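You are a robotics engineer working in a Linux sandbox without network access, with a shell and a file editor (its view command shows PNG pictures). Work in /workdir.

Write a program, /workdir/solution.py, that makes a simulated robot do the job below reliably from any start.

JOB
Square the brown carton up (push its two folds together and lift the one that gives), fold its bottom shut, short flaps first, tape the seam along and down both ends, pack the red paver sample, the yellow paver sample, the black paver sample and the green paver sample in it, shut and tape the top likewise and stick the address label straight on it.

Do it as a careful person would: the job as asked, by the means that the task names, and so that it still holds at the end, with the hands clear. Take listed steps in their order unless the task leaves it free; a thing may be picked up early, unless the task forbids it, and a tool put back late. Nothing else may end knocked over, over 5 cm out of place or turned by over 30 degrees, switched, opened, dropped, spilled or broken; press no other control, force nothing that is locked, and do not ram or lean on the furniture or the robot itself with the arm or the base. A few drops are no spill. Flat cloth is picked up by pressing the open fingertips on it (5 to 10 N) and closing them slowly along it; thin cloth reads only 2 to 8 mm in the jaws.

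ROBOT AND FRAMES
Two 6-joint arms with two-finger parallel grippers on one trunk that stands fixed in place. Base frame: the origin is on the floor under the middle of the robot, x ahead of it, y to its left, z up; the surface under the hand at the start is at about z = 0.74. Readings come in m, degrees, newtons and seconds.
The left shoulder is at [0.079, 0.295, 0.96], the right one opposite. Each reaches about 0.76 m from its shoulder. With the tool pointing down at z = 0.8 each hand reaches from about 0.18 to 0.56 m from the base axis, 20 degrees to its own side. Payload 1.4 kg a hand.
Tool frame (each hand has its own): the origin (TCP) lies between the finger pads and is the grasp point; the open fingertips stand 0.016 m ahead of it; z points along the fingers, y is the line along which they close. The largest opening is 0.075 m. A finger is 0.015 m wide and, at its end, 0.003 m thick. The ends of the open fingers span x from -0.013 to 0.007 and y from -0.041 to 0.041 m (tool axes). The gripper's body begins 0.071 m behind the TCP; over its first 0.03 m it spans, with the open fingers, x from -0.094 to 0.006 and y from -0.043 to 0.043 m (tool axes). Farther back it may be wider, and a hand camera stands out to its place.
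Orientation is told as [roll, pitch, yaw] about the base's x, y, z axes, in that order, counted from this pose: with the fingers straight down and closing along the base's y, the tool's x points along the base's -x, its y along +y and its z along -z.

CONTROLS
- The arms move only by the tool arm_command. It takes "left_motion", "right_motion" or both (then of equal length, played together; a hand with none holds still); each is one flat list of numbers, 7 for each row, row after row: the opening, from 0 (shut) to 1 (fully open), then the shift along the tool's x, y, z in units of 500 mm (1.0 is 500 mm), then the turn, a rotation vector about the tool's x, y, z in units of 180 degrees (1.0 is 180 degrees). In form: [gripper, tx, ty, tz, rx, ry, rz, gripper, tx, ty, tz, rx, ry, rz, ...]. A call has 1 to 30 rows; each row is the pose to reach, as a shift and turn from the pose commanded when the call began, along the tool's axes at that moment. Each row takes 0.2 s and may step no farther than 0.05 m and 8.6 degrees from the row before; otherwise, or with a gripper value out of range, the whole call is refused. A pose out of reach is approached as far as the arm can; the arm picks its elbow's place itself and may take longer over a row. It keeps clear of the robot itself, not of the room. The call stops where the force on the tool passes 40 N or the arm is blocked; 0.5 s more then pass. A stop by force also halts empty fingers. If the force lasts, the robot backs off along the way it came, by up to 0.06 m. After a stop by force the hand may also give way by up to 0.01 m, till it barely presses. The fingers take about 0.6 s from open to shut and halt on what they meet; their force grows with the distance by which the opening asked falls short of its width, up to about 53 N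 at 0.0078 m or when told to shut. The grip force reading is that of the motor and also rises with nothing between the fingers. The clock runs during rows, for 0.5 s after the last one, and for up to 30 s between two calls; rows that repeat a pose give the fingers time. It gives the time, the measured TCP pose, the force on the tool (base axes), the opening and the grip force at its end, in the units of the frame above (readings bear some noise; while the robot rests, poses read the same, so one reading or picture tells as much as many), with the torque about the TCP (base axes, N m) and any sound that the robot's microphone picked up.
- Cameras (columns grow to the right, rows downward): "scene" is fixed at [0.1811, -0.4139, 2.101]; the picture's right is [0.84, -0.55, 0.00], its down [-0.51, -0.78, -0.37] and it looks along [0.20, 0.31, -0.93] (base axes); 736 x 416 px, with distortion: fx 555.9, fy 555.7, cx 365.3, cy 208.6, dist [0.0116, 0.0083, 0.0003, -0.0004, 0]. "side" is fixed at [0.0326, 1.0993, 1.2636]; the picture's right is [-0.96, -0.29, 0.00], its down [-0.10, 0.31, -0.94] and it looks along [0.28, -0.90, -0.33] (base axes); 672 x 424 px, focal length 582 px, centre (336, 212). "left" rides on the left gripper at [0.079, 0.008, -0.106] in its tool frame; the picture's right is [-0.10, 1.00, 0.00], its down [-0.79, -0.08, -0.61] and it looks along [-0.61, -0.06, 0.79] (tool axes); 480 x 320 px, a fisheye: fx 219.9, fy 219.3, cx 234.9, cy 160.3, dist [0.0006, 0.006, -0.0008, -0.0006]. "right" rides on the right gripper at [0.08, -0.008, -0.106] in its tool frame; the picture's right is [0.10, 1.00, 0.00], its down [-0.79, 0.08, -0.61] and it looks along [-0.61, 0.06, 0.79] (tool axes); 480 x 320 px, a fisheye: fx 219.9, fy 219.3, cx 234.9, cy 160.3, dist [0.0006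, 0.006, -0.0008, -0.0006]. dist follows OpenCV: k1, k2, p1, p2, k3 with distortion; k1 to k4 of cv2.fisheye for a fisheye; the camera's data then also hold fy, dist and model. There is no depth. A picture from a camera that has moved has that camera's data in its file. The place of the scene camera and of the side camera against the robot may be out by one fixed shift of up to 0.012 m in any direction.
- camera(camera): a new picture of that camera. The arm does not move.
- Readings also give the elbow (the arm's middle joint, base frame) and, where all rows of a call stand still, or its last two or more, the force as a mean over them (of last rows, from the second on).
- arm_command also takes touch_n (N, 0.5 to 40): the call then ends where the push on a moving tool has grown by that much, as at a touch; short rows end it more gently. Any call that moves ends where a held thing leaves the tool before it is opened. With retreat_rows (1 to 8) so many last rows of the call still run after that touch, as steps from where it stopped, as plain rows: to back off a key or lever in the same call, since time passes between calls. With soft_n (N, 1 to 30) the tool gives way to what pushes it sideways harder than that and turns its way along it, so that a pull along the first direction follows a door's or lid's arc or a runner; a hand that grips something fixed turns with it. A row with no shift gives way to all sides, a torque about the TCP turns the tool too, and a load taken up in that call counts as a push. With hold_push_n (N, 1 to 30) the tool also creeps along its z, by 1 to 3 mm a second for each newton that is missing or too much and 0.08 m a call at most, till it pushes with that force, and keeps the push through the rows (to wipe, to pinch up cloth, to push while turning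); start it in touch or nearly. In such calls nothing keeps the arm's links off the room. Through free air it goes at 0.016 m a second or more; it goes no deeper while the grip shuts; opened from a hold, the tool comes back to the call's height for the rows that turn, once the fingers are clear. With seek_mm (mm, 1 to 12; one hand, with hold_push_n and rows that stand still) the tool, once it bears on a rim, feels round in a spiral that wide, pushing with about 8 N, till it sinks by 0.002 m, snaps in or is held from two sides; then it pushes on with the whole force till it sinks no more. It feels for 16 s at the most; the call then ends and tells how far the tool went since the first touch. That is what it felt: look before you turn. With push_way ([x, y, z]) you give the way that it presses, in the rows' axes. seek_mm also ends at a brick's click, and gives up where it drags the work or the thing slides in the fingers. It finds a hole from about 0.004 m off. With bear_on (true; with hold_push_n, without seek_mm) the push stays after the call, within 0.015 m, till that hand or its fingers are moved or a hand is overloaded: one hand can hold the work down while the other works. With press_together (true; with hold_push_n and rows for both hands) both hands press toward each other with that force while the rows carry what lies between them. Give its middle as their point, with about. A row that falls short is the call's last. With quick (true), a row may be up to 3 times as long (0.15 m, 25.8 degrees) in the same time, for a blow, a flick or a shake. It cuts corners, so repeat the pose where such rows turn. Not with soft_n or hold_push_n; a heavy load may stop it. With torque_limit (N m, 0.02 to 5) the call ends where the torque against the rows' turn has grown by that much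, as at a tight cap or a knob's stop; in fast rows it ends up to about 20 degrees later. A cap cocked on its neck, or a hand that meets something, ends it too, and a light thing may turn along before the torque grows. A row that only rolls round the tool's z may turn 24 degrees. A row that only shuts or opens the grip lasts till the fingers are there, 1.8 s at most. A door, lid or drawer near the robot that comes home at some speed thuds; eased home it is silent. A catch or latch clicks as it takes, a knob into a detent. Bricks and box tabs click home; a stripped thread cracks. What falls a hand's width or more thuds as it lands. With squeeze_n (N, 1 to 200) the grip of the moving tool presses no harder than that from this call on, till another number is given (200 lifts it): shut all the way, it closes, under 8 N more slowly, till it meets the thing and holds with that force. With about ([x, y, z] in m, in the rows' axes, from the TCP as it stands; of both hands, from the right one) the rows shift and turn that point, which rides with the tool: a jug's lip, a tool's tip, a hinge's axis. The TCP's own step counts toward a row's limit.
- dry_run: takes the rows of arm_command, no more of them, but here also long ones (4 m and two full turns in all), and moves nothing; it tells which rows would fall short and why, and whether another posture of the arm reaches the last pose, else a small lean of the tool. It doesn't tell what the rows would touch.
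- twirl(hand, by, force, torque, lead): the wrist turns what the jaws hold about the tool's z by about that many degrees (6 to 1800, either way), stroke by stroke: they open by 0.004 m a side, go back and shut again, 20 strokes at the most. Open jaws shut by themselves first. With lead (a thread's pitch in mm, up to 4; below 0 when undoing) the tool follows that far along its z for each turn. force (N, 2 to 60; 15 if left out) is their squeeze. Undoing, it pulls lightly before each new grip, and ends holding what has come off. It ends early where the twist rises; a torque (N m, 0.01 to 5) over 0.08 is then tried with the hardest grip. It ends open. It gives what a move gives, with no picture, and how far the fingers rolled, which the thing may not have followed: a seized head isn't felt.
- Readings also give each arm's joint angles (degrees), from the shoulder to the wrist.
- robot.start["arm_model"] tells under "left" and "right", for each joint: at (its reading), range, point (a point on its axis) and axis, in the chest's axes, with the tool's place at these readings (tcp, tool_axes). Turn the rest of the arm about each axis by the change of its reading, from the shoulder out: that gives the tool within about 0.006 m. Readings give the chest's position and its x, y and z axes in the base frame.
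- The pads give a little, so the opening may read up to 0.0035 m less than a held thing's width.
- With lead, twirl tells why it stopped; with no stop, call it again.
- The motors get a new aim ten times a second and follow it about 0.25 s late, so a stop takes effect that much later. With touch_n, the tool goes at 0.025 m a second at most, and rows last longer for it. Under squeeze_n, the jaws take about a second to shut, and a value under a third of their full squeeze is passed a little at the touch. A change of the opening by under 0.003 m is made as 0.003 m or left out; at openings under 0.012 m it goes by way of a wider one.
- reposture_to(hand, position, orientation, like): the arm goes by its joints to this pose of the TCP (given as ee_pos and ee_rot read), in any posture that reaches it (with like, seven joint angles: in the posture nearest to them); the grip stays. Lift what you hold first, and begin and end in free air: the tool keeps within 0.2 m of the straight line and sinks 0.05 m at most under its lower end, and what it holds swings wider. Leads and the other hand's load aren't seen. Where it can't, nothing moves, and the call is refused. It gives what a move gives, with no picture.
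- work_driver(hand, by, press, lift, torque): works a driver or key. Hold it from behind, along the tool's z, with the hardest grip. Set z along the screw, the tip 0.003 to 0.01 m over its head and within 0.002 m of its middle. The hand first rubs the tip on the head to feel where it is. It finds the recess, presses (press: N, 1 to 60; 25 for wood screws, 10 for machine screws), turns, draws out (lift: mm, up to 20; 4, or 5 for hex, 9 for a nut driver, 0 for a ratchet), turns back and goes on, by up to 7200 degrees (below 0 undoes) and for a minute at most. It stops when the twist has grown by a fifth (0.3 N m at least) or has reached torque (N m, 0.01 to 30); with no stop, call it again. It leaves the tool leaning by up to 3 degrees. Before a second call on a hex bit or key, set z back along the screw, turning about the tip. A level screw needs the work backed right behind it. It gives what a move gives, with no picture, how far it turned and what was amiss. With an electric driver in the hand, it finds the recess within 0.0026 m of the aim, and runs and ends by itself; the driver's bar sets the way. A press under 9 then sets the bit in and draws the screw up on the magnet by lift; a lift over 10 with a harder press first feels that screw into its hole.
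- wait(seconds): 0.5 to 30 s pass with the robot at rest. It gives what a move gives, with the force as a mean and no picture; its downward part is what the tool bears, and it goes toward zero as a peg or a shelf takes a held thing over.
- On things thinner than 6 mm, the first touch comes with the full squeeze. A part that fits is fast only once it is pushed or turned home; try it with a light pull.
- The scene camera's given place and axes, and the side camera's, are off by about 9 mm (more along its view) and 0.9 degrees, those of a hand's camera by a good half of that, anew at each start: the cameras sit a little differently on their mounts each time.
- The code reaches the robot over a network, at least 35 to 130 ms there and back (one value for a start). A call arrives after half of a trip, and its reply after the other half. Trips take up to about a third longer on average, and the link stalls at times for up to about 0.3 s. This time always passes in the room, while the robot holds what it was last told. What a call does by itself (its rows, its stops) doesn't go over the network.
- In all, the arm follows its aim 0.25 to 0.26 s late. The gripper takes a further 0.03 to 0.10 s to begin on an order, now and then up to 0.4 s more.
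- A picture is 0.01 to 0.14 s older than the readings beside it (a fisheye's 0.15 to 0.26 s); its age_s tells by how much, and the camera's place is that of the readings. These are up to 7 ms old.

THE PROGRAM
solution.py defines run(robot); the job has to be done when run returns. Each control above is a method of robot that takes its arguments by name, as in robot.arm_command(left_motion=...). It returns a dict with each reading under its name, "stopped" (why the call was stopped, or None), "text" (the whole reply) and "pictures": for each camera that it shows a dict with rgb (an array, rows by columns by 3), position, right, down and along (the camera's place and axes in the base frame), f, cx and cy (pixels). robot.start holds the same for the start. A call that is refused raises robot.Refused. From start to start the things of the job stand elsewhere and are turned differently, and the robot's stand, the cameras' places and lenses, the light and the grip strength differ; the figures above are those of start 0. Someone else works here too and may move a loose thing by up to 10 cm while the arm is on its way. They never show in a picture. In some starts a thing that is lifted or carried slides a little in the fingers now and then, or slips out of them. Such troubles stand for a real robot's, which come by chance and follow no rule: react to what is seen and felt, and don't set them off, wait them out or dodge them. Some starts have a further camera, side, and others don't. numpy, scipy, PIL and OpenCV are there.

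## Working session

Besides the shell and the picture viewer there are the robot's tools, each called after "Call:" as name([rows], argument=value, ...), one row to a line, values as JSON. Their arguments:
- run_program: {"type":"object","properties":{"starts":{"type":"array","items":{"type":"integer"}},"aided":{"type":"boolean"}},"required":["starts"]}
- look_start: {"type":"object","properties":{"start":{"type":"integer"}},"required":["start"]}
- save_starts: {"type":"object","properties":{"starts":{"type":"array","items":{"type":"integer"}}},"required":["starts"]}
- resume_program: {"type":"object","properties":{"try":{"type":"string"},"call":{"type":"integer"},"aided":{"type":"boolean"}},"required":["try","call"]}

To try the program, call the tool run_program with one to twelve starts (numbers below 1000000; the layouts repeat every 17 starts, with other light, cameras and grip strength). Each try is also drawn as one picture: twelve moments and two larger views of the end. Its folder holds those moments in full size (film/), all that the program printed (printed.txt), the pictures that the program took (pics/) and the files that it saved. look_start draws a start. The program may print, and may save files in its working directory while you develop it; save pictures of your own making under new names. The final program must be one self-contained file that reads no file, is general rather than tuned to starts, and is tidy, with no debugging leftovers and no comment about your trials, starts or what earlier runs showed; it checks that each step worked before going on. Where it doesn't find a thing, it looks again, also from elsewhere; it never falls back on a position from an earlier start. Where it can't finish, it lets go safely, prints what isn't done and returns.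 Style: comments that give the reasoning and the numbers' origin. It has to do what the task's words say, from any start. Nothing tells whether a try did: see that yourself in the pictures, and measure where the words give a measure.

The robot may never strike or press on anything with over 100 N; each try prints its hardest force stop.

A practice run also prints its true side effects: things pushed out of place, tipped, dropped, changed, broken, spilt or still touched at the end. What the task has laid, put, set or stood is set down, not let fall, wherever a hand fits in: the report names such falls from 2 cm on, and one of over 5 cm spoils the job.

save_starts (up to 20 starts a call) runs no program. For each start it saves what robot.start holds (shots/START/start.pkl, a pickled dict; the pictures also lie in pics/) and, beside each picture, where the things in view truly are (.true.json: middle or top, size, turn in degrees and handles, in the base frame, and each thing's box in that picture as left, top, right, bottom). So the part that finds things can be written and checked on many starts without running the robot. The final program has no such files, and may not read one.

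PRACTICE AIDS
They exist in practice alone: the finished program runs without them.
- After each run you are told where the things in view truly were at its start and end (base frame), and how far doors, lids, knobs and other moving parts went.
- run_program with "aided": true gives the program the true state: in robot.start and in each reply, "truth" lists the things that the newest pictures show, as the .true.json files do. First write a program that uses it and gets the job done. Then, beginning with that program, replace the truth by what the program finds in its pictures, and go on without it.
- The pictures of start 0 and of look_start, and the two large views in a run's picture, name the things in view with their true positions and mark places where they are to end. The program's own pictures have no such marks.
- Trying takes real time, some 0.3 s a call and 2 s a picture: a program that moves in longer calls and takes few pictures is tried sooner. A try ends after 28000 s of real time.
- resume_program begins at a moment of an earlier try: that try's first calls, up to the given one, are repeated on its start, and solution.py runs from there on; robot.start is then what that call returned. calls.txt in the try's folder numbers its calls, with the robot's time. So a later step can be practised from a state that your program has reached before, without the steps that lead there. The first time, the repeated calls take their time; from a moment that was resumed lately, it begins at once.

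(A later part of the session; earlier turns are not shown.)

```bash
cd /workdir; wc -l dev/*.py; cat dev/core.py
```

```text
    11 dev/an_base.py
    23 dev/an_c.py
    13 dev/an_cal2.py
    30 dev/an_col.py
    12 dev/an_f.py
    10 dev/an_flap.py
    36 dev/an_g.py
    20 dev/an_gun.py
    47 dev/an_j.py
    43 dev/an_k.py
    16 dev/an_kp.py
    32 dev/an_lay.py
    12 dev/an_lay2.py
    30 dev/an_m.py
     7 dev/an_m2.py
    11 dev/an_o.py
    10 dev/an_ortho.py
    23 dev/an_p.py
    15 dev/an_r.py
    13 dev/an_tab.py
    16 dev/an_tape.py
    10 dev/an_tape2.py
    22 dev/an_turn.py
    17 dev/an_turn2.py
    20 dev/an_turn3.py
    25 dev/an_x.py
    32 dev/calib.py
     3 dev/calposes.py
    81 dev/cam.py
   338 dev/core.py
    88 dev/dbg.py
    44 dev/design.py
    77 dev/dry.py
    47 dev/fake.py
    32 dev/flaps.py
    82 dev/harness.py
   740 dev/job.py
   680 dev/job_v0.py
   153 dev/kin.py
    21 dev/lay_draw.py
    86 dev/lib0.py
    20 dev/mont.py
    83 dev/plan.py
    43 dev/rec.py
   111 dev/reg.py
    28 dev/s2.py
    18 dev/s3.py
     9 dev/s4.py
    24 dev/s5.py
    28 dev/s6.py
     8 dev/s7.py
     9 dev/s8.py
    33 dev/search.py
   181 dev/see.py
    50 dev/shape.py
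    29 dev/t_see.py
    48 dev/t_top.py
    32 dev/x_stand.py
    29 dev/xh.py
  3811 total
import re
from reg import *

PARK = vec(-75, 5, 90, 70, 90, 0)
SURVEY = {'left': [[-45, 12, 124, 49, 53, 52], [1, 39, 83, 58, 50, 63], [9, -11, 144, 18, 77, 111], [38, 5, 118, 35, 115, 50], [27, 22, 91, 52, 109, 26], [19, 42, 51, 81, 119, 41], [26, 12, 130, -9, 110, -83], [13, 34, 70, 73, 65, -105], [4, 44, 67, 78, 55, -88]],
          'right': [[-47, 17, 116, 41, 49, 42], [0, 7, 128, 36, 51, 86], [36, 19, 78, 82, 117, 49], [24, 25, 73, 62, 104, 33], [12, 33, 63, 71, 59, -37], [41, 0, 136, 21, 124, -109], [20, 0, 141, -2, 95, -107], [0, 35, 70, 71, 60, -112], [-20, 34, 81, 80, 75, -102]]}
FLEX = vec(0, 0.05, 0.05, 0.27, 0.1, 0.1)
PLAY = vec(0.16, 0.07, 0.07, 0.07, 0.07, 0.07)
DRAG = vec(0.35, 0.7, 0.8, 1.4, 1.2, 1.3)
STIFF = vec(80, 80, 80, 10, 10, 10)
MARKS = np.array([[3.5, -40.1, 15.1], [3.5, 40.1, 15.1], [3.3, -62.3, -70.8], [4.0, 63.4, -63.2]]) / 1000


class Failed(Exception):
    pass


class Dropped(Failed):
    pass


def weight_torque(kin, q, masses):
    T, P, A = kin.frames(q)
    tau = np.zeros(6)
    for j, m, c in masses(T, P):
        d = c - P[:j + 1]
        tau[:j + 1] += 9.81 * m * (A[:j + 1, 1] * d[:, 0] - A[:j + 1, 0] * d[:, 1])
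    return tau


def link_masses(T, P):
    return ((1, 1.2, (P[1] + P[2]) / 2), (2, 0.9, (P[2] + P[3]) / 2), (3, 0.45, (P[3] + P[4]) / 2),
            (4, 0.4, P[4]), (5, 0.7, T @ vec(-0.044, 0, -0.09)))


def pushing(T, force, point):
    T = Pose(T.p, T.R)
    T.bears = (-np.asarray(force, float), point)
    return T


def steps(a, b, v=0.2, w=35, least=1):
    d, ang = a.gap(b)
    fa, fb = getattr(a, 'bears', None), getattr(b, 'bears', None)
    point = (fb or fa or (0, 0 * Z))[1]
    fa, fb = (f[0] if f else 0 * Z for f in (fa, fb))
    n = max(int(max(d / (v * 0.2), ang / (w * 0.2), np.linalg.norm(fb - fa) / 3)) + 1, least)
    return [pushing(a.toward(b, t), -fa - t * (fb - fa), point) for t in np.arange(1, n + 1) / n]


def through(start, poses, v=0.2, w=35):
    out = []
    for T in poses:
        out += steps(out[-1] if out else start, T, v, w)
    return out


class Arm:
    def __init__(self, side, reading):
        self.side, self.kin = side, Kinematics(side)
        self.offset, self.base, self.mount = np.zeros(6), Pose(), None
        self.opening = 1.0
        self.load, self.carried = (0.0, 0 * Z), np.zeros((0, 4))
        self.bias, self.lead = np.zeros(6), np.zeros(6)
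        self.read(reading)
        self.cmd, self.first = self.motor, self.q
        self.goal = self.at

    def read(self, r):
        s = self.side
        if s + '_ee_pos' in r:
            self.motor = Pose(r[s + '_ee_pos'], rpy_to_R(r[s + '_ee_rot']))
            q = self.kin.inverse(self.motor)
            rough = np.array(r[s + '_joint angles'])[[0, 1, 3, 4, 5, 6]]
            self.q = rough if q is None or np.abs(q - rough).max() > 0.3 else (q + rough) / 2
            self.force, self.torque = np.array(r[s + '_ft_force']), np.array(r[s + '_ft_torque'])
            self.width, self.squeeze = r[s + '_grip_width'], r[s + '_grasp_force']

    def load_torque(self, q, push=None):
        T, P, A = self.kin.frames(q)
        tau = np.zeros(6)
        for force, point in ((-9.81 * self.load[0] * Z, self.load[1]), push or (0 * Z, 0 * Z)):
            tau += (np.cross(T @ point - P, force) * A).sum(1)
        return tau

    def bend(self, q):
        return self.offset + FLEX * (weight_torque(self.kin, q, link_masses) + self.load_torque(q))

    def pose_of(self, q):
        return self.base @ self.kin.forward(q + self.bend(q))

    @property
    def at(self):
        return self.pose_of(self.q)

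    def joints_for(self, T):
        q = self.kin.inverse(self.base.inv() @ T)
        return None if q is None else q - self.bend(q)

    def margin(self, T):
        q = self.kin.inverse(self.base.inv() @ T)
        if q is None:
            return -99.0
        q = q - self.offset
        return min((q - self.kin.LOW).min(), (self.kin.HIGH - q).min(), q[2] - 22)

    def line(self, *poses, v=0.2, w=35):
        return through(self.goal, poses, v, w)

    def swing(self, T, v=0.2, w=35, start=None):
        q0, q1 = self.joints_for(start or self.goal), self.joints_for(T)
        if q1 is None:
            raise Failed('the %s hand cannot reach %s' % (self.side, T))
        P = [self.pose_of(q0 + (q1 - q0) * t) for t in np.linspace(0, 1, 9)]
        d, ang = np.max([a.gap(b) for a, b in zip(P, P[1:])], 0) * 8
        n = int(max(d / (v * 0.2), ang / (w * 0.2))) + 1
        return [self.pose_of(q0 + (q1 - q0) * (i + 1) / n) for i in range(n)]

    def motor_rows(self, path, rest):
        """Poses to command so that the hand truly follows the path."""
        last = self.joints_for(self.goal)
        rows = []
        for T in path + [path[-1]] * rest:
            q = self.joints_for(T)
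            if q is None:
                raise Failed('the %s hand cannot reach %s' % (self.side, T))
            if last is not None:
                self.lead = np.clip(self.lead + 3 * (q - last), -DRAG, DRAG)
            if rest and len(rows) == len(path) + rest - 1:
                self.lead = np.zeros(6)
            last = q
            q = q + self.lead + self.bias - np.degrees(self.load_torque(q, getattr(T, 'bears', None)) / STIFF)
            q = np.clip(q, np.maximum(self.kin.LOW + 0.3, [-999, -999, 17, -999, -999, -999]), self.kin.HIGH - 0.3)
            rows.append(self.kin.forward(q))
        return rows


class Rig:
    def __init__(self, robot):
        self.robot = robot
        self.left, self.right = Arm('left', robot.start), Arm('right', robot.start)
        self.arms = (self.left, self.right)
        self.scene_pose = None
        self.heard = ''

    def call(self, name, **kw):
        r = getattr(self.robot, name)(**kw)
        self.heard += str(r.get('heard') or '')
        for a in self.arms:
            a.read(r)
        return r

    def send(self, rows, **kw):
        """Play motor poses, 30 rows a call; the reason if the robot stopped them."""
        while True:
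            fine = {a: [a.cmd] for a in rows}
            for row in zip(*rows.values()):
                d, ang = np.max([p[-1].gap(T) for p, T in zip(fine.values(), row)], 0)
                k = int(max(d / 0.048, ang / 8.3)) + 1
                for p, T in zip(fine.values(), row):
                    p += [p[-1].toward(T, j / k) for j in range(1, k + 1)]
            total = len(p) - 1
            size = -(-total // -(-total // 30))
            motion = {}
            for a, p in fine.items():
                D = [a.cmd.inv() @ T for T in p[1:size + 1]]
                motion[a.side + '_motion'] = [float(x) for T in D for x in (a.opening, *(T.p / 0.5), *(rotvec(T.R) / np.pi))]
            stop = self.call('arm_command', **motion, **kw)['stopped']
            if not stop:
                for a, p in fine.items():
                    a.cmd = p[size]
                if size == total:
                    return None
                rows = {a: p[size + 1:] for a, p in fine.items()}
                continue
            # Any stop sets the commands of both hands to where the hands are.
            row = re.search(r'row (\d+)', stop)
            row = min(int(row.group(1)), size) if row else size
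            idle = {a: a.cmd for a in self.arms if a not in rows}
            for a in self.arms:
                a.cmd = a.motor
            if 'left the tool' in stop and not any(a.load[0] for a in rows):     # a flap leaves the fingers often
                rows = {a: p[row:] for a, p in fine.items()}
                rows.update({a: [T] * (total + 1 - row) for a, T in idle.items()})
                continue
            for a, p in fine.items():
                if "row's line" in stop:
                    line = [S.toward(T, t) for S, T in zip(p, p[1:row + 1]) for t in np.linspace(0, 1, 11)]
                    a.cmd = min(line, key=lambda T: np.linalg.norm(T.p - a.motor.p))
                a.goal, a.lead = a.at, np.zeros(6)
            for a, T in idle.items():
                if "row's line" in stop and T.gap(a.cmd)[0] > 0.008:
                    self.send({a: [T] * 2})
                else:
                    a.goal = a.at
            return stop

    def move(self, paths, rest=2, **kw):
        n = max(len(p) for p in paths.values())
        stop = self.send({a: a.motor_rows(list(p) + [p[-1]] * (n - len(p)), rest) for a, p in paths.items()}, **kw)
        if not stop:
            for a, p in paths.items():
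                a.goal = p[-1]
        for a in paths:
            if a.load[0] and (a.width < 0.012 or 'left the tool' in (stop or '')):
                raise Dropped('the %s hand lost its load' % a.side)
        return stop

    def go(self, arm, *poses, v=0.2, w=35, **kw):
        return self.move({arm: arm.line(*poses, v=v, w=w)}, **kw)

    def both(self, *pairs, v=0.2, w=35, **kw):
        """Both hands pass their poses, given as (left, right), at the same moments."""
        paths = {a: [a.goal] for a in self.arms}
        for pair in pairs:
            n = max(len(steps(p[-1], T, v, w)) for p, T in zip(paths.values(), pair))
            for p, T in zip(paths.values(), pair):
                p += steps(p[-1], T, v, w, n)
        return self.move({a: p[1:] for a, p in paths.items()}, **kw)

    def jump(self, arm, T, **kw):
        return self.move({arm: arm.swing(T)}, **kw)

    def grip(self, arm, opening, rows=3, **kw):
        arm.opening = opening
        return self.move({arm: [arm.goal] * rows}, rest=0, **kw)

    def trim(self, *arms, tol=0.0015, tries=2):
        """Take out what friction and load left between the goal and the hand (free air only)."""
        for _ in range(tries):
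            off = [a for a in arms if a.at.gap(a.goal)[0] > tol or a.at.gap(a.goal)[1] > 1.0]
            if not off:
                return
            for a in off:
                e = a.joints_for(a.goal) - a.q
                a.lead = np.clip(4 * e, -DRAG, DRAG)
                a.bias += e - np.clip(e, -DRAG, DRAG)
            self.move({a: [a.goal] * 2 for a in off})

    def resync(self, arm):
        T = arm.kin.forward(arm.joints_for(arm.goal) - np.degrees(arm.load_torque(arm.q) / STIFF))
        self.call('reposture_to', hand=arm.side, position=[float(x) for x in T.p], orientation=[float(x) for x in R_to_rpy(T.R)])
        arm.cmd, arm.bias, arm.lead = T, np.zeros(6), np.zeros(6)

    def look(self, camera):
        p = Picture(self.call('camera', camera=camera)['pictures'][camera])
        for a in self.arms:
            if a.side == camera:
                p.q, p.lag = a.q, np.tanh((a.q - a.kin.inverse(a.cmd)) / 0.3)
                if a.mount is None:
                    a.mount = a.motor.inv() @ p.pose
                p.pose = a.pose_of(a.q + PLAY * p.lag) @ a.mount
        if camera == 'scene' and self.scene_pose:
            p.pose = self.scene_pose
        return p

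    def park(self, *arms):
        self.move({a: a.swing(a.pose_of(PARK)) for a in arms or self.arms})


def finger_marks(pictures):
    """Pixels of the two fingertips and the fingers' two outer corners; the hand stays put in its own pictures."""
    g = np.percentile(np.array([p.rgb.max(-1) for p in pictures], np.float32), 85, axis=0)
    g = cv2.resize(g.astype(np.float32), None, fx=4, fy=4, interpolation=cv2.INTER_CUBIC)
    dark, light = np.median(g[1080:1200, 760:1160]), np.median(g[200:400, 500:1400])
    n, lab = cv2.connectedComponents((g < 0.55 * dark + 0.45 * light).astype(np.uint8))
    hand = lab == np.bincount(lab[1080:1200, 760:1160].ravel(), minlength=n)[1:].argmax() + 1
    v, u = np.nonzero(hand[:1100])
    marks = []
    for side, dv, du in ((-1, 1, 0), (1, 1, 0), (-1, 0, 1), (1, 0, 1)):
        half = (u - 940) * side > 0
        s = (-dv * v + du * side * u)[half]
        top = s > s.max() - 4
        marks.append((u[half][top].mean(), v[half][top].mean()))
    return (np.array(marks) + 0.5) / 4 - 0.5


def level_hit(T, rays, z=TABLE):
    d = rays @ T.R.T
    return (T.p + d * ((z - T.p[2]) / d[:, 2])[:, None])[:, :2]


def calibrate(rig, scene, shots):
    """Fit the scene camera's pose and each arm's joint zeros, base and camera mount to the pictures."""
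    grid = Grid()
    ref = texture(scene, grid)[0]
    given = scene.pose
    mounts = {a: a.mount for a in rig.arms}
    marks = {a: shots[a][0].local_rays(finger_marks(shots[a])) for a in rig.arms}
    spread = np.r_[[0.009] * 3, [0.012] * 3, np.tile(np.r_[0.008, 0.015, 0.015, [0.04] * 3, [0.006] * 3, [0.008] * 3, 0.012, 0.012, 0.006, 0.004, 0.006], 2)]

    def apply(z):
        x = z * spread
        for a, y in zip(rig.arms, (x[6:23], x[23:])):
            a.offset, a.mount = np.degrees(y[:6]), nudged(mounts[a], y[6:12])
            a.base = Pose().turned(X, np.degrees(y[15]), a.kin.base).turned(Y, np.degrees(y[16]) - 0.5, a.kin.base).shifted(y[12:15])
            # The hand's axes are read degrees off, its place only millimetres: so the likeliest base undoes the joints' shift.
            a.base = a.base.shifted(a.kin.forward(a.first).p - a.kin.forward(a.first + a.offset).p)
        return nudged(given, x[:6])

    def camera_pose(a, p):
        return a.pose_of(p.q + PLAY * p.lag) @ a.mount

    def misses(z):
        S = apply(z)
        return [level_hit(camera_pose(a, p), rays) - level_hit(S, seen) for a, p, rays, seen in pairs]

    def residual(z):
        out = [m.ravel() / 0.006 for m in misses(z)]
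        for a in rig.arms:
            d = a.mount.inv() @ (MARKS if a is rig.right else MARKS[[1, 0, 3, 2]] * [1, -1, 1])
            out.append((d / np.linalg.norm(d, axis=1)[:, None] - marks[a]).ravel() / 0.002)
        return np.concatenate(out + [z])

    z = np.zeros(len(spread))
    for final in (False, True):
        scene.pose = apply(z)
        ref = texture(scene, grid)[0]
        pairs = []
        for a in rig.arms:
            for p in shots[a]:
                found = locate(p, ref, grid, camera_pose(a, p), final)
                if found and len(found[1]) >= 20:
                    pick = np.random.default_rng(0).permutation(len(found[1]))[:60]
                    pairs.append((a, p, p.local_rays(found[1][pick]), scene.local_rays(scene.project(found[2][pick]))))
        for _ in range(3):
            z = least_squares(residual, z, max_nfev=4, loss='soft_l1', f_scale=2.0).x
            rms = np.array([np.sqrt((m ** 2).mean()) for m in misses(z)])
            if rms.max() < 0.003:
                break
            pairs.pop(rms.argmax())
    rig.scene_pose = scene.pose = apply(z)
    for a in rig.arms:
        a.goal = a.pose_of(a.kin.inverse(a.cmd))
        for p in shots[a]:
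            p.pose = camera_pose(a, p)
    return min(sum(p[0] is a for p in pairs) for a in rig.arms)
```

```bash
cd /workdir; sed -n 1,420p dev/job.py
```

```text
from see import *

PAVERS = ('red', 'yellow', 'black', 'green')
# Colour, shape and the turns at which to search for each loose thing.
THINGS = {'label': ('white', LABEL, range(-64, 65, 8)), 'carton': ('card', FLAT, range(-150, 30, 5)), 'gun': ('gun', GUN, range(-60, 100, 6)),
          **{name: (name, PAVER, range(0, 180, 12)) for name in PAVERS}}
LOOKOUTS = [vec(j, 0, 100, 76, 90, 0) for j in (-40, 0, 30)]
BOTTOM, TOP = 0.171, 0.098
ALL_UP = dict.fromkeys(SIDES, 0)
TIP_END = brick((-0.0105, 0.0045), (-0.003, 0.003), (0.016,)) - TIP

ROLLER = Pose((0, 0, 0.029))
GRIPS_A = [ROLLER @ Pose((-0.21, 0.033, -0.004), aim(0, dip)) for dip in (85, 75, 65, 55)]
GRIP_B = ROLLER @ Pose((-0.178, 0.033, -0.004), rot(Y, -20) @ rot(Z, 180) @ DOWN)
GUN_UP = np.column_stack([-Z, X, -Y])


def block(T, x, y, z):
    low, high = np.transpose([x, y, z])
    return T @ Pose((low + high) / 2), (high - low) / 2


def outline(x, y):
    """A rectangle on the table as small balls."""
    return np.array([(a, b, 0.004, 0.0) for a in np.linspace(*x, 13) for b in np.linspace(*y, 9)])


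def gap_to(balls, blocks):
    return min(from_block(balls, T, half).min() for T, half in blocks)


def best(options, score):
    scores = [score(o) for o in options]
    return options[int(np.argmax(scores))], max(scores)


def fold_poses(F):
    """Hands at the two folds of the flat carton F, as functions of the way out from the fold, the height and the push."""
    def left(out, up=0.002, f=0):
        return pushing(F @ tip_at((-0.114 - out, 0, up), aim(0, 52, -90)), F.R @ vec(f, 0, -(2 + 0.1 * f) * (f > 0)), TIP)

    def right(out, up=0.003, f=0):
        return pushing(F @ tip_at((0.265 + out, 0, up), aim(90, 68)), F.R @ vec(-f, 0, 0), TIP)
    return left, right


def vee(F, corner, f=0, out=0.0, up=0.0):
    """Open jaws astride the carton's upper right edge, the tube being opened to that corner angle."""
    R, a = rot(Y, 18) @ aim(90, 68), np.radians(corner)
    edge = vec(0.113 + 0.15 * np.cos(a) + out, 0, 0.008 + 0.15 * np.sin(a) + up)
    finger = min((R @ vec(-0.003, y, 0.015) for y in (-0.031, 0.031)), key=lambda p: p[0])
    return pushing(F @ Pose(edge - 0.06 * X - finger, R), F.R @ vec(-1.5 * (f > 0), 0, -f), TIP)


def tipping(start, end, tilt, pitch, bend=None, lift=0.0):
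    """Hand on the upper bottom flap while the tube goes over from lying at start to standing at end."""
    a = np.radians(tilt)
    middle = start.toward(end, tilt / 90).shifted(0, 0, 0.077 * np.cos(a) + 0.123 * np.sin(a) + lift)
    flap = rot(X, -(pitch - tilt if bend is None else bend)) @ vec(0, -0.055, 0)
    return middle @ Pose(rot(X, -tilt) @ (vec(-0.035, -0.048, 0.075) + flap), rot(X, -pitch) @ rot(Z, -50) @ aim(90, 0, 90))


TIPPING = ((15, 42, 0), (30, 55, 0.005), (45, 66, 0.01), (60, 77, 0.01), (75, 88, 0.015), (90, 97, 0.025), (90, 90, 0.006))


def on_edge(arm, F, spot, style, out=0.0, f=0.0):
    """Shut fingertips on the table at an edge of the flat carton; spot is (point, inward), style is aim() counted from the arm's heading."""
    p, n = F @ spot[0], F.R @ spot[1]
    d = p - arm.kin.base
    R = aim(np.degrees(np.arctan2(d[1], d[0])) + style[0], *style[1:])
    end = TIP_END @ R.T
    return pushing(tip_at(p - n * ((end @ n).max() + out) - Z * end[:, 2].min(), R), f * n - 1.5 * Z * (f > 0), TIP)


def above(T, share=1.0):
    """Up from a grip, and a little back along the fingers."""
    return T.along(0, 0, -0.045 * share).shifted(0, 0, 0.025 * share)


def in_box(B, side, y, z, tilt, dip):
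    return B @ Pose((0.058, side * y, z), rot(X, side * tilt) @ aim(0, dip))


class Job:
    def __init__(self, robot):
        self.rig = Rig(robot)
        self.at, self.green, self.held = {}, {}, {}
        self.box, self.H, self.bulk, self.gun_home = None, BOTTOM, None, None

    # ---- Seeing ----

    def balls(self):
        return np.concatenate([np.c_[C[0], r] for C, r in (body_balls(a, a.q + a.bend(a.q) - a.offset) for a in self.rig.arms)])

    def look(self, *arms):
        return [prepare(self.rig.look(c), self.green[c], self.balls()) for c in ('scene', *(a.side for a in arms))]

    def views(self, arms):
        """Pictures from where the hands are, and then, for as long as more are wanted, from elsewhere."""
        yield self.look(*arms)
        for q in LOOKOUTS:
            for arm in self.rig.arms:
                if arm not in self.held:
                    self.travel(arm, arm.pose_of(q))
                    yield self.look(arm)
                    self.park(arm)

    def spot_in(self, pictures, name):
        kind, parts, turns = THINGS[name]
        skip = self.blocks_of('label')[:1] if name == 'black' else ()     # the feeder is as dark as that paver
        for anywhere in (False, True)[name not in self.at:]:
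            guess = search(pictures, kind, parts, turns, skip) if anywhere else self.at[name]
            facing = sorted(pictures, key=lambda p: p.fisheye * np.linalg.norm(p.pose.inv() @ (guess @ parts[0].mean(0)) - 0.2 * Z))
            T, _, share = fit(facing[:3], kind, lambda: parts, guess)
            if share > 0.7:
                self.at[name] = T
                return True
        return False

    def find(self, name, *arms):
        """Look where a loose thing lies now; true if that is about where it was thought to be."""
        before = self.at.get(name)
        for i, pictures in enumerate(self.views(arms)):
            if self.spot_in(pictures, name):
                return i == 0 and before is not None and (np.array(before.gap(self.at[name])) < (0.02, 12)).all()
        raise Failed('cannot find the %s' % name)

    def see_box(self, flaps, *arms, corner=None):
        """Bring the standing box's pose up to date; flaps tells the angles of those that are not shut."""
        extra = [(flaps.get('far', 0), 4), (corner or 90, 8 if corner else 0.1)]

        def shape(far, angle):
            return standing(self.H, {**flaps, 'far': far} if flaps else {}, angle)
        T, (_, angle), share = fit(self.look(*arms), 'card', shape, self.box, extra)
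        if share < 0.85:
            raise Failed('the carton is not standing where it should')
        moved, self.box = self.box.gap(T)[0], T
        return angle if corner else moved

    # ---- Moving about ----

    def blocks_of(self, name):
        T = self.at[name]
        if name == 'label':     # the feeder, and the label that stands out of it
            return [block(T, (-0.036, 0.088), (-0.061, 0.061), (0, 0.075)), block(T, (-0.057, 0), (-0.038, 0.038), (0.07, 0.077))]
        if name == 'gun':
            return [block(T, (-0.16, -0.05), (0.005, 0.115), (0, 0.058)), block(T, (-0.295, 0.012), (-0.012, 0.046), (0, 0.05))]
        points = THINGS[name][1][0]
        return [block(T, *np.transpose([points.min(0), points.max(0)]))]

    def blocks(self, *skip):
        out = [block(Pose(), (self.wall, self.wall + 0.3), (-0.9, 0.6), (0, TABLE + 0.2))]
        out += [b for name in self.at if name not in skip for b in self.blocks_of(name)]
        return out + ([block(self.box, *self.bulk)] if self.box and 'box' not in skip else [])

    def travel(self, arm, T, *then, v=0.1, skip=()):
        arm.bias = np.zeros(6)
        if travel(self.rig, arm, T, self.blocks(*skip), *then, v=v):
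            raise Failed('the %s hand ran into something' % arm.side)

    def park(self, arm):
        self.travel(arm, arm.pose_of(PARK))

    def box_size(self, height):
        self.bulk = ((-LONG - 0.003, LONG + 0.003), (-WIDE - 0.003, WIDE + 0.003), (0, height))

    # ---- Taking stock ----

    def survey(self):
        rig = self.rig
        rig.park()
        for a in rig.arms:
            rig.resync(a)
        taken = [(rig.look('scene'), 'scene', self.balls())]
        for i in range(9):
            rig.move({a: a.swing(a.pose_of(vec(*SURVEY[a.side][i]))) for a in rig.arms})
            taken += [(rig.look(a.side), a.side, self.balls()) for a in rig.arms]
        rig.park()
        shots = {c: [p for p, camera, _ in taken if camera == c] for c in ('scene', 'left', 'right')}
        if calibrate(rig, shots['scene'][0], {a: shots[a.side] for a in rig.arms}) < 3:
            raise Failed('the hand cameras cannot be matched with the scene camera')
        self.green = {c: table_green(pictures) for c, pictures in shots.items()}
        pictures = [prepare(p, self.green[camera], balls) for p, camera, balls in taken]
        self.edge, self.wall = table_limits(pictures[0])
        for name in THINGS:
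            if not self.spot_in([pictures[0]] + (shots['right'] if name == 'gun' else []), name):
                self.find(name)

    def choose_places(self):
        """Where the box is to stand, and where the flat carton is to lie to be opened."""
        L, R = self.rig.arms
        fixed = self.blocks('carton', 'gun', *PAVERS)
        body = outline((-LONG, LONG), (-WIDE, WIDE)) + (0, 0, 0.07, 0)

        def standing_room(B):
            packing = [in_box(B, s, 0.036, 0.04, 16, 52) for s in (-1, 1)] + [in_box(B, 1, 0, 0.225, 0, 46)]
            return (min(gap_to(placed(B, body), fixed) / 0.06, (B.p[0] - self.edge - 0.085) / 0.025, ease(L, packing, [], 12))
                    - 3 * np.linalg.norm(B.p[:2] - (0.405, -0.08)))
        self.spot = best([on_table(x, y, -52) for x in np.arange(0.365, 0.44, 0.01) for y in np.arange(-0.2, -0.04, 0.01)], standing_room)[0]
        # Bent over, the tube leans 0.08 m beyond its left fold.
        leaning = outline((-0.19, 0.26), (-0.124, 0.124)) + (0, 0, 0.07, 0)

        def opening_room(F):
            room = min(gap_to(placed(F, leaning), fixed) / 0.02, ((F @ (0.26 * X))[0] - self.edge) / 0.08, ((F @ (-0.11 * X))[0] - self.edge) / 0.05)
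            if room < 0.2:
                return room - 9
            left, right = fold_poses(F)
            lifting = [tipping(F, self.spot, *pose) for pose in ((0, 30, 0), (0, 30), (45, 66))]
            return (min(room, ease(L, [left(0.025), left(0)] + lifting, fixed), ease(R, [right(0), vee(F, 40), vee(F, 148)], fixed))
                    - 1.5 * F.gap(self.at['carton'])[0] - abs(yaw_of(F) + 78) / 150)
        self.flat_spot = best([on_table(x, y, yaw) for x in np.arange(0.33, 0.48, 0.02) for y in np.arange(-0.21, -0.06, 0.02) for yaw in (-90, -80, -70, -60)], opening_room)[0]

    def carton_way(self):
        """Poses of the flat carton from where it lies to its spot: sliding first, turning first or both at once, whichever has more room."""
        middle = Pose((0.075, 0, 0))
        a, b = self.at['carton'] @ middle, self.flat_spot @ middle
        fixed, sheet = self.blocks('carton', 'gun', *PAVERS), outline((-0.11, 0.26), (-0.124, 0.124))
        vias = [a.toward(b, 0.5), Pose(b.p, a.R), Pose(a.p, b.R), Pose(b.p - 0.03 * X, a.R)]
        ways = [[T @ middle.inv() for T in [a] + through(a, (via, b), 0.1, 30)] for via in vias]
        return best(ways, lambda way: sum(min(gap_to(placed(F, sheet), fixed) - 0.015, 0) for F in way[1:]) - 1e-4 * len(way))[0]

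    # ---- Picking and placing ----

    def take(self, arm, name, choose):
        """Pick a thing up; choose() gives the grip in the thing's frame and the opening. Returns the grip."""
        rig = self.rig
        widths, mass, middle, balls = (((0.022,), 0.4, vec(-0.12, 0.045, 0.029), placed(ROLLER, GUN_BALLS)) if name == 'gun' else
                                       ((0.045, 0.035), 0.27, 0.0175 * Z, np.array([(x, 0, 0.0175, 0.03) for x in (-0.02, 0.02)])))
        for _ in range(5):
            grip, arm.opening = choose()
            self.travel(arm, above(self.at[name] @ grip))
            if not self.find(name, arm):
                continue
            T = self.at[name] @ grip
            rig.go(arm, above(T, 0.75), v=0.1)
            rig.trim(arm)
            rig.go(arm, T, v=0.08)
            if arm.at.p[2] - T.p[2] < 0.012:
                rig.trim(arm)
                rig.grip(arm, 0, rows=4)
                if min(abs(arm.width - w) for w in widths) < 0.004:
                    arm.load, arm.carried, arm.bias = (mass, grip.inv() @ middle), placed(grip.inv(), balls), np.zeros(6)
                    self.held[arm] = name, grip
                    self.came_from = self.at.pop(name)
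                    rig.go(arm, T.shifted(0, 0, 0.012), above(T), v=0.1)
                    return grip
            rig.grip(arm, 1.0)
            rig.go(arm, above(T, 1.2), v=0.1)
            self.find(name, arm)
        raise Failed('cannot get hold of the %s' % name)

    def release(self, arm, opening):
        name, grip = self.held.pop(arm)
        T = arm.goal @ grip.inv()
        self.at[name] = on_table(*T.p[:2], yaw_of(T))
        arm.load, arm.carried, arm.bias = (0.0, 0 * Z), np.zeros((0, 4)), np.zeros(6)
        self.rig.grip(arm, opening, rows=4)

    def put(self, arm, place):
        name, grip = self.held[arm]
        T = place @ grip
        self.travel(arm, above(T))
        self.rig.trim(arm)
        self.rig.go(arm, T.shifted(0, 0, 0.012), T.shifted(0, 0, -0.002), v=0.06)
        self.release(arm, 0.7 if name == 'gun' else 0.85)
        self.rig.go(arm, above(T, 1.1), v=0.12)
        self.find(name, arm)

    def carrying(self, action, *args):
        """Do something that carries a thing; where that slips out of the fingers, look for it and begin anew."""
        for _ in range(3):
            try:
                return action(*args)
            except Dropped:
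                for arm, (name, _) in list(self.held.items()):
                    self.release(arm, 0.85)
                    self.park(arm)
                    self.find(name)
        return action(*args)

    def paver_grip(self, arm, name, dips, P=None):
        """The easiest grip across a paver, its opening and how easy it is."""
        P, blocks, before = P or self.at[name], self.blocks(name), arm.opening

        def easy(option):
            azimuth, dip, arm.opening = option
            T = P @ Pose((0, 0, 0.0255), aim(azimuth, dip))
            return ease(arm, [T, above(T)], blocks, 12, 0.008) - dip / 500 + arm.opening / 2 - 0.45
        (azimuth, dip, opening), score = best([(a, d, o) for a in (0, 180) for d in dips for o in (0.9, 0.76)], easy)
        arm.opening = before
        return Pose((0, 0, 0.0255), aim(azimuth, dip)), opening, score

    def draw_in(self, name):
        """Hook a fingertip over the far edge of a paver that no hand can grip, and pull it nearer."""
        P = self.at[name]

        def poses(arm, dip, roll):
            out = unit((P.p - arm.kin.base) * (1, 1, 0))
            way = P.R.T @ out
            # Pulled at the end that is nearer to the shoulder, a paver that lies across turns its length toward the arm.
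            edge = np.sign(way) * ((0.0375, 0, 0) if abs(way[0]) > 0.8 else (-0.02, 0.0225, 0))
            T = tip_at(P @ edge + 0.02 * out + 0.028 * Z, aim(np.degrees(np.arctan2(out[1], out[0])), dip, roll))
            return [T.shifted(0, 0, 0.035), pushing(T, -6 * Z, TIP), pushing(T.shifted(-0.07 * out), -6 * Z - 4 * out, TIP), T.shifted(0.04 * Z - 0.07 * out)]
        for arm in self.rig.arms:
            arm.opening = 0
        options = [(arm, dip, roll) for arm in self.rig.arms for dip in (28, 34, 40, 46, 52) for roll in (90, -90)]
        (arm, *style), score = best(options, lambda o: ease(o[0], poses(*o), self.blocks(name), 12, 0.008) + o[1] / 100)
        if score < 0.6:
            raise Failed('no hand can reach the %s paver' % name)
        first, *rest = poses(arm, *style)
        self.travel(arm, first, *rest, v=0.05)
        self.find(name, arm)

    def move_paver(self, name, keep_out):
        """Put a paver where it is out of the way and easy for the left hand; the right one fetches what the left cannot."""
        L, R = self.rig.arms
        dips = (46, 52, 60, 70, 80, 90)
        for _ in range(4):
            arm = best([L, R], lambda a: self.paver_grip(a, name, dips)[2] + 0.3 * (a is L))[0]
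            if self.paver_grip(arm, name, dips)[2] > 0.2:
                break
            self.draw_in(name)
        if arm is L:
            self.park(R)
        scene = self.look()[0]
        other = scene.free * (1 - likeness(scene, 'table')) * (1 - likeness(scene, THINGS[name][0]))
        others = self.blocks(name)
        grip = self.take(arm, name, lambda: self.paver_grip(arm, name, dips)[:2])
        foot = outline((-0.0375, 0.0375), (-0.0225, 0.0225))

        def fits(P):
            balls = placed(P, foot)
            room = min(gap_to(balls, others) / 0.035, (balls[:, 0].min() - self.edge) / 0.015, 1)
            if room < 0.3:
                return room - 9
            bare = 1 - 4 * scene.sample(other, placed(P, foot * (1.5, 2, 0, 1))[None, :, :3]).mean() - max(P.p[1] - 0.36, 0) * 30
            aside = min(between(balls, keep_out) / 0.02, 1) if len(keep_out) else 1
            reach = min(ease(arm, [P @ grip], others, 12, 0.008), max(ease(L, [P @ Pose(grip.p, aim(azimuth, 55))], others, 12, 0.008) for azimuth in (0, 180)))
            return min(room, bare, reach) + 0.5 * aside - np.linalg.norm(P.p[:2] - (0.4, 0.25))
        carried, opening, arm.carried, arm.opening = arm.carried, arm.opening, np.zeros((0, 4)), 0.85
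        heading = yaw_of(Pose(R=grip.R @ DOWN))
        place = best([on_table(x, y, yaw - heading) for x in np.arange(0.24, 0.61, 0.02) for y in np.arange(0.0, 0.39, 0.02) for yaw in (-35, 0, 35)], fits)[0]
        arm.carried, arm.opening = carried, opening
        self.put(arm, place)
        if arm is R:
            self.park(R)

    def make_room(self):
        """Clear the pavers off the carton's way, and lay the gun aside, turned as the grip for taping needs it."""
        L, R = self.rig.arms
        self.choose_places()
        way = self.carton_way()
        # The sheet itself, the left hand's place at the fold, and the box with its drift.
        keep_out = np.concatenate([placed(F, np.r_[outline((-0.11, 0.26), (-0.124, 0.124)) + (0, 0, 0, 0.012), [(-0.15, 0, 0, 0.04)]]) for F in way]
                                  + [placed(self.flat_spot, np.array([(-0.17, y, 0, 0.04) for y in (-0.07, 0, 0.07)])), placed(self.spot, outline((-LONG, LONG), (-WIDE, WIDE)) + (0, 0, 0, 0.04))])
        for _ in range(7):
            behind = [n for n in PAVERS if self.at[n].p[1] < 0.06]      # there the box would bar the left hand's way
            name, depth = best(PAVERS, lambda n: -gap_to(keep_out, self.blocks_of(n)) + 0.3 * (n in behind))
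            if depth < 0:
                break
            self.carrying(self.move_paver, name, keep_out)
        self.park(L)
        # The right hand works at the right fold and beside the box.
        keep_out = np.concatenate([keep_out, placed(self.flat_spot, np.array([(0.3, 0, 0, 0.04)]))] + [placed(F, np.array([(0.27, 0, 0, 0.03)])) for F in way])
        wall, gun = self.blocks(*self.at), placed(ROLLER, GUN_BALLS)

        def handy(G):
            balls = placed(G, gun)
            room = min(between(balls, keep_out) / 0.03, gap_to(balls, wall) / 0.03, (balls[:, 0].min() - self.edge + 0.05) / 0.03, (balls[:, 1].min() + 0.74) / 0.03, 1)
            return room - 9 if room < 0 else min(room, ease(R, [G @ GRIP_B, above(G @ GRIP_B, 1.1)], wall, 12), self.gun_grip(G)[1]) - abs(G.p[1] + 0.45) / 10
        self.gun_spot = best([on_table(x, y, yaw) @ Pose((0.178, -0.033, 0)) for x in np.arange(0.26, 0.48, 0.03) for y in np.arange(-0.68, -0.5, 0.025) for yaw in (25, 40, 55)], handy)[0]
        self.carrying(self.move_gun, self.gun_spot)

    def gun_grip(self, *places):
        """The steepest grip from behind that the right hand manages at all these places of the gun, and how easy it is."""
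        return best(GRIPS_A, lambda g: ease(self.rig.right, [T for G in places for T in (G @ g, above(G @ g, 1.1))], [], 12) - g.R[2, 2] / 10)

    def move_gun(self, place):
        self.take(self.rig.right, 'gun', lambda: (self.gun_grip(self.at['gun'], place)[0], 0.7))
        self.gun_home = self.gun_home or self.came_from
        self.put(self.rig.right, place)

    # ---- Squaring ----

    def slide_carton(self):
        """Carry the flat carton to its spot between two fingertips, at the folds or, where those are out of reach, at the flaps' edges."""
        rig, arms = self.rig, self.rig.arms
        pairs = ([((vec(-0.11, y, 0), X), (vec(0.26, y, 0), -X)) for y in (0, -0.07, 0.07)]
                 + [((vec(x, s * 0.124, 0), -s * Y), (vec(x, -s * 0.124, 0), s * Y)) for x in (0.075, 0.0, 0.15) for s in (1, -1)])
        styles = [(a, d, r) for a in (-60, -30, 0, 30, 60) for d in (48, 60, 75) for r in (-90, -45, 0, 45, 90)]
        for a in arms:
            a.opening = 0
        for _ in range(7):
            self.find('carton')
            d, turn = self.at['carton'].gap(self.flat_spot)
            if d < 0.015 and turn < 5:
                return
            way, blocks = self.carton_way(), self.blocks('carton')

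            def stride(arm, spot, style):
                """How many poses of the way the hand can follow, plus how easily; the tip's back corner is too slick to hold."""
                worst = 1
                for i, F in enumerate(way):
                    T, off = on_edge(arm, F, spot, style), F.R @ spot[1] * -0.018
                    push = T.R.T @ F.R @ spot[1]
                    now = min(worst, 1 + 4 * push[0], 1 + 4 * push[2], (T.p[0] - self.edge) / 0.02)
                    if now < 0.5 or (now := min(now, ease(arm, [T, T.shifted(off), T.shifted(off + 0.055 * Z)], blocks, 14, 0.012))) < 0.5:
                        return i + 0.9 * worst * (i > 0)
                    worst = now
                return len(way) + 0.9 * worst
            reach = -1
            for pair in pairs:
                option = [(spot, *best(styles, lambda s: stride(a, spot, s))) for a, spot in zip(arms, pair)]
                if min(o[2] for o in option) > reach + 0.5:
                    plan, reach = option, min(o[2] for o in option)
                if reach > len(way):
                    break
            way = way[:int(reach)]
            if len(way) < 2:
                raise Failed('the hands cannot reach two edges of the flat carton')
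```

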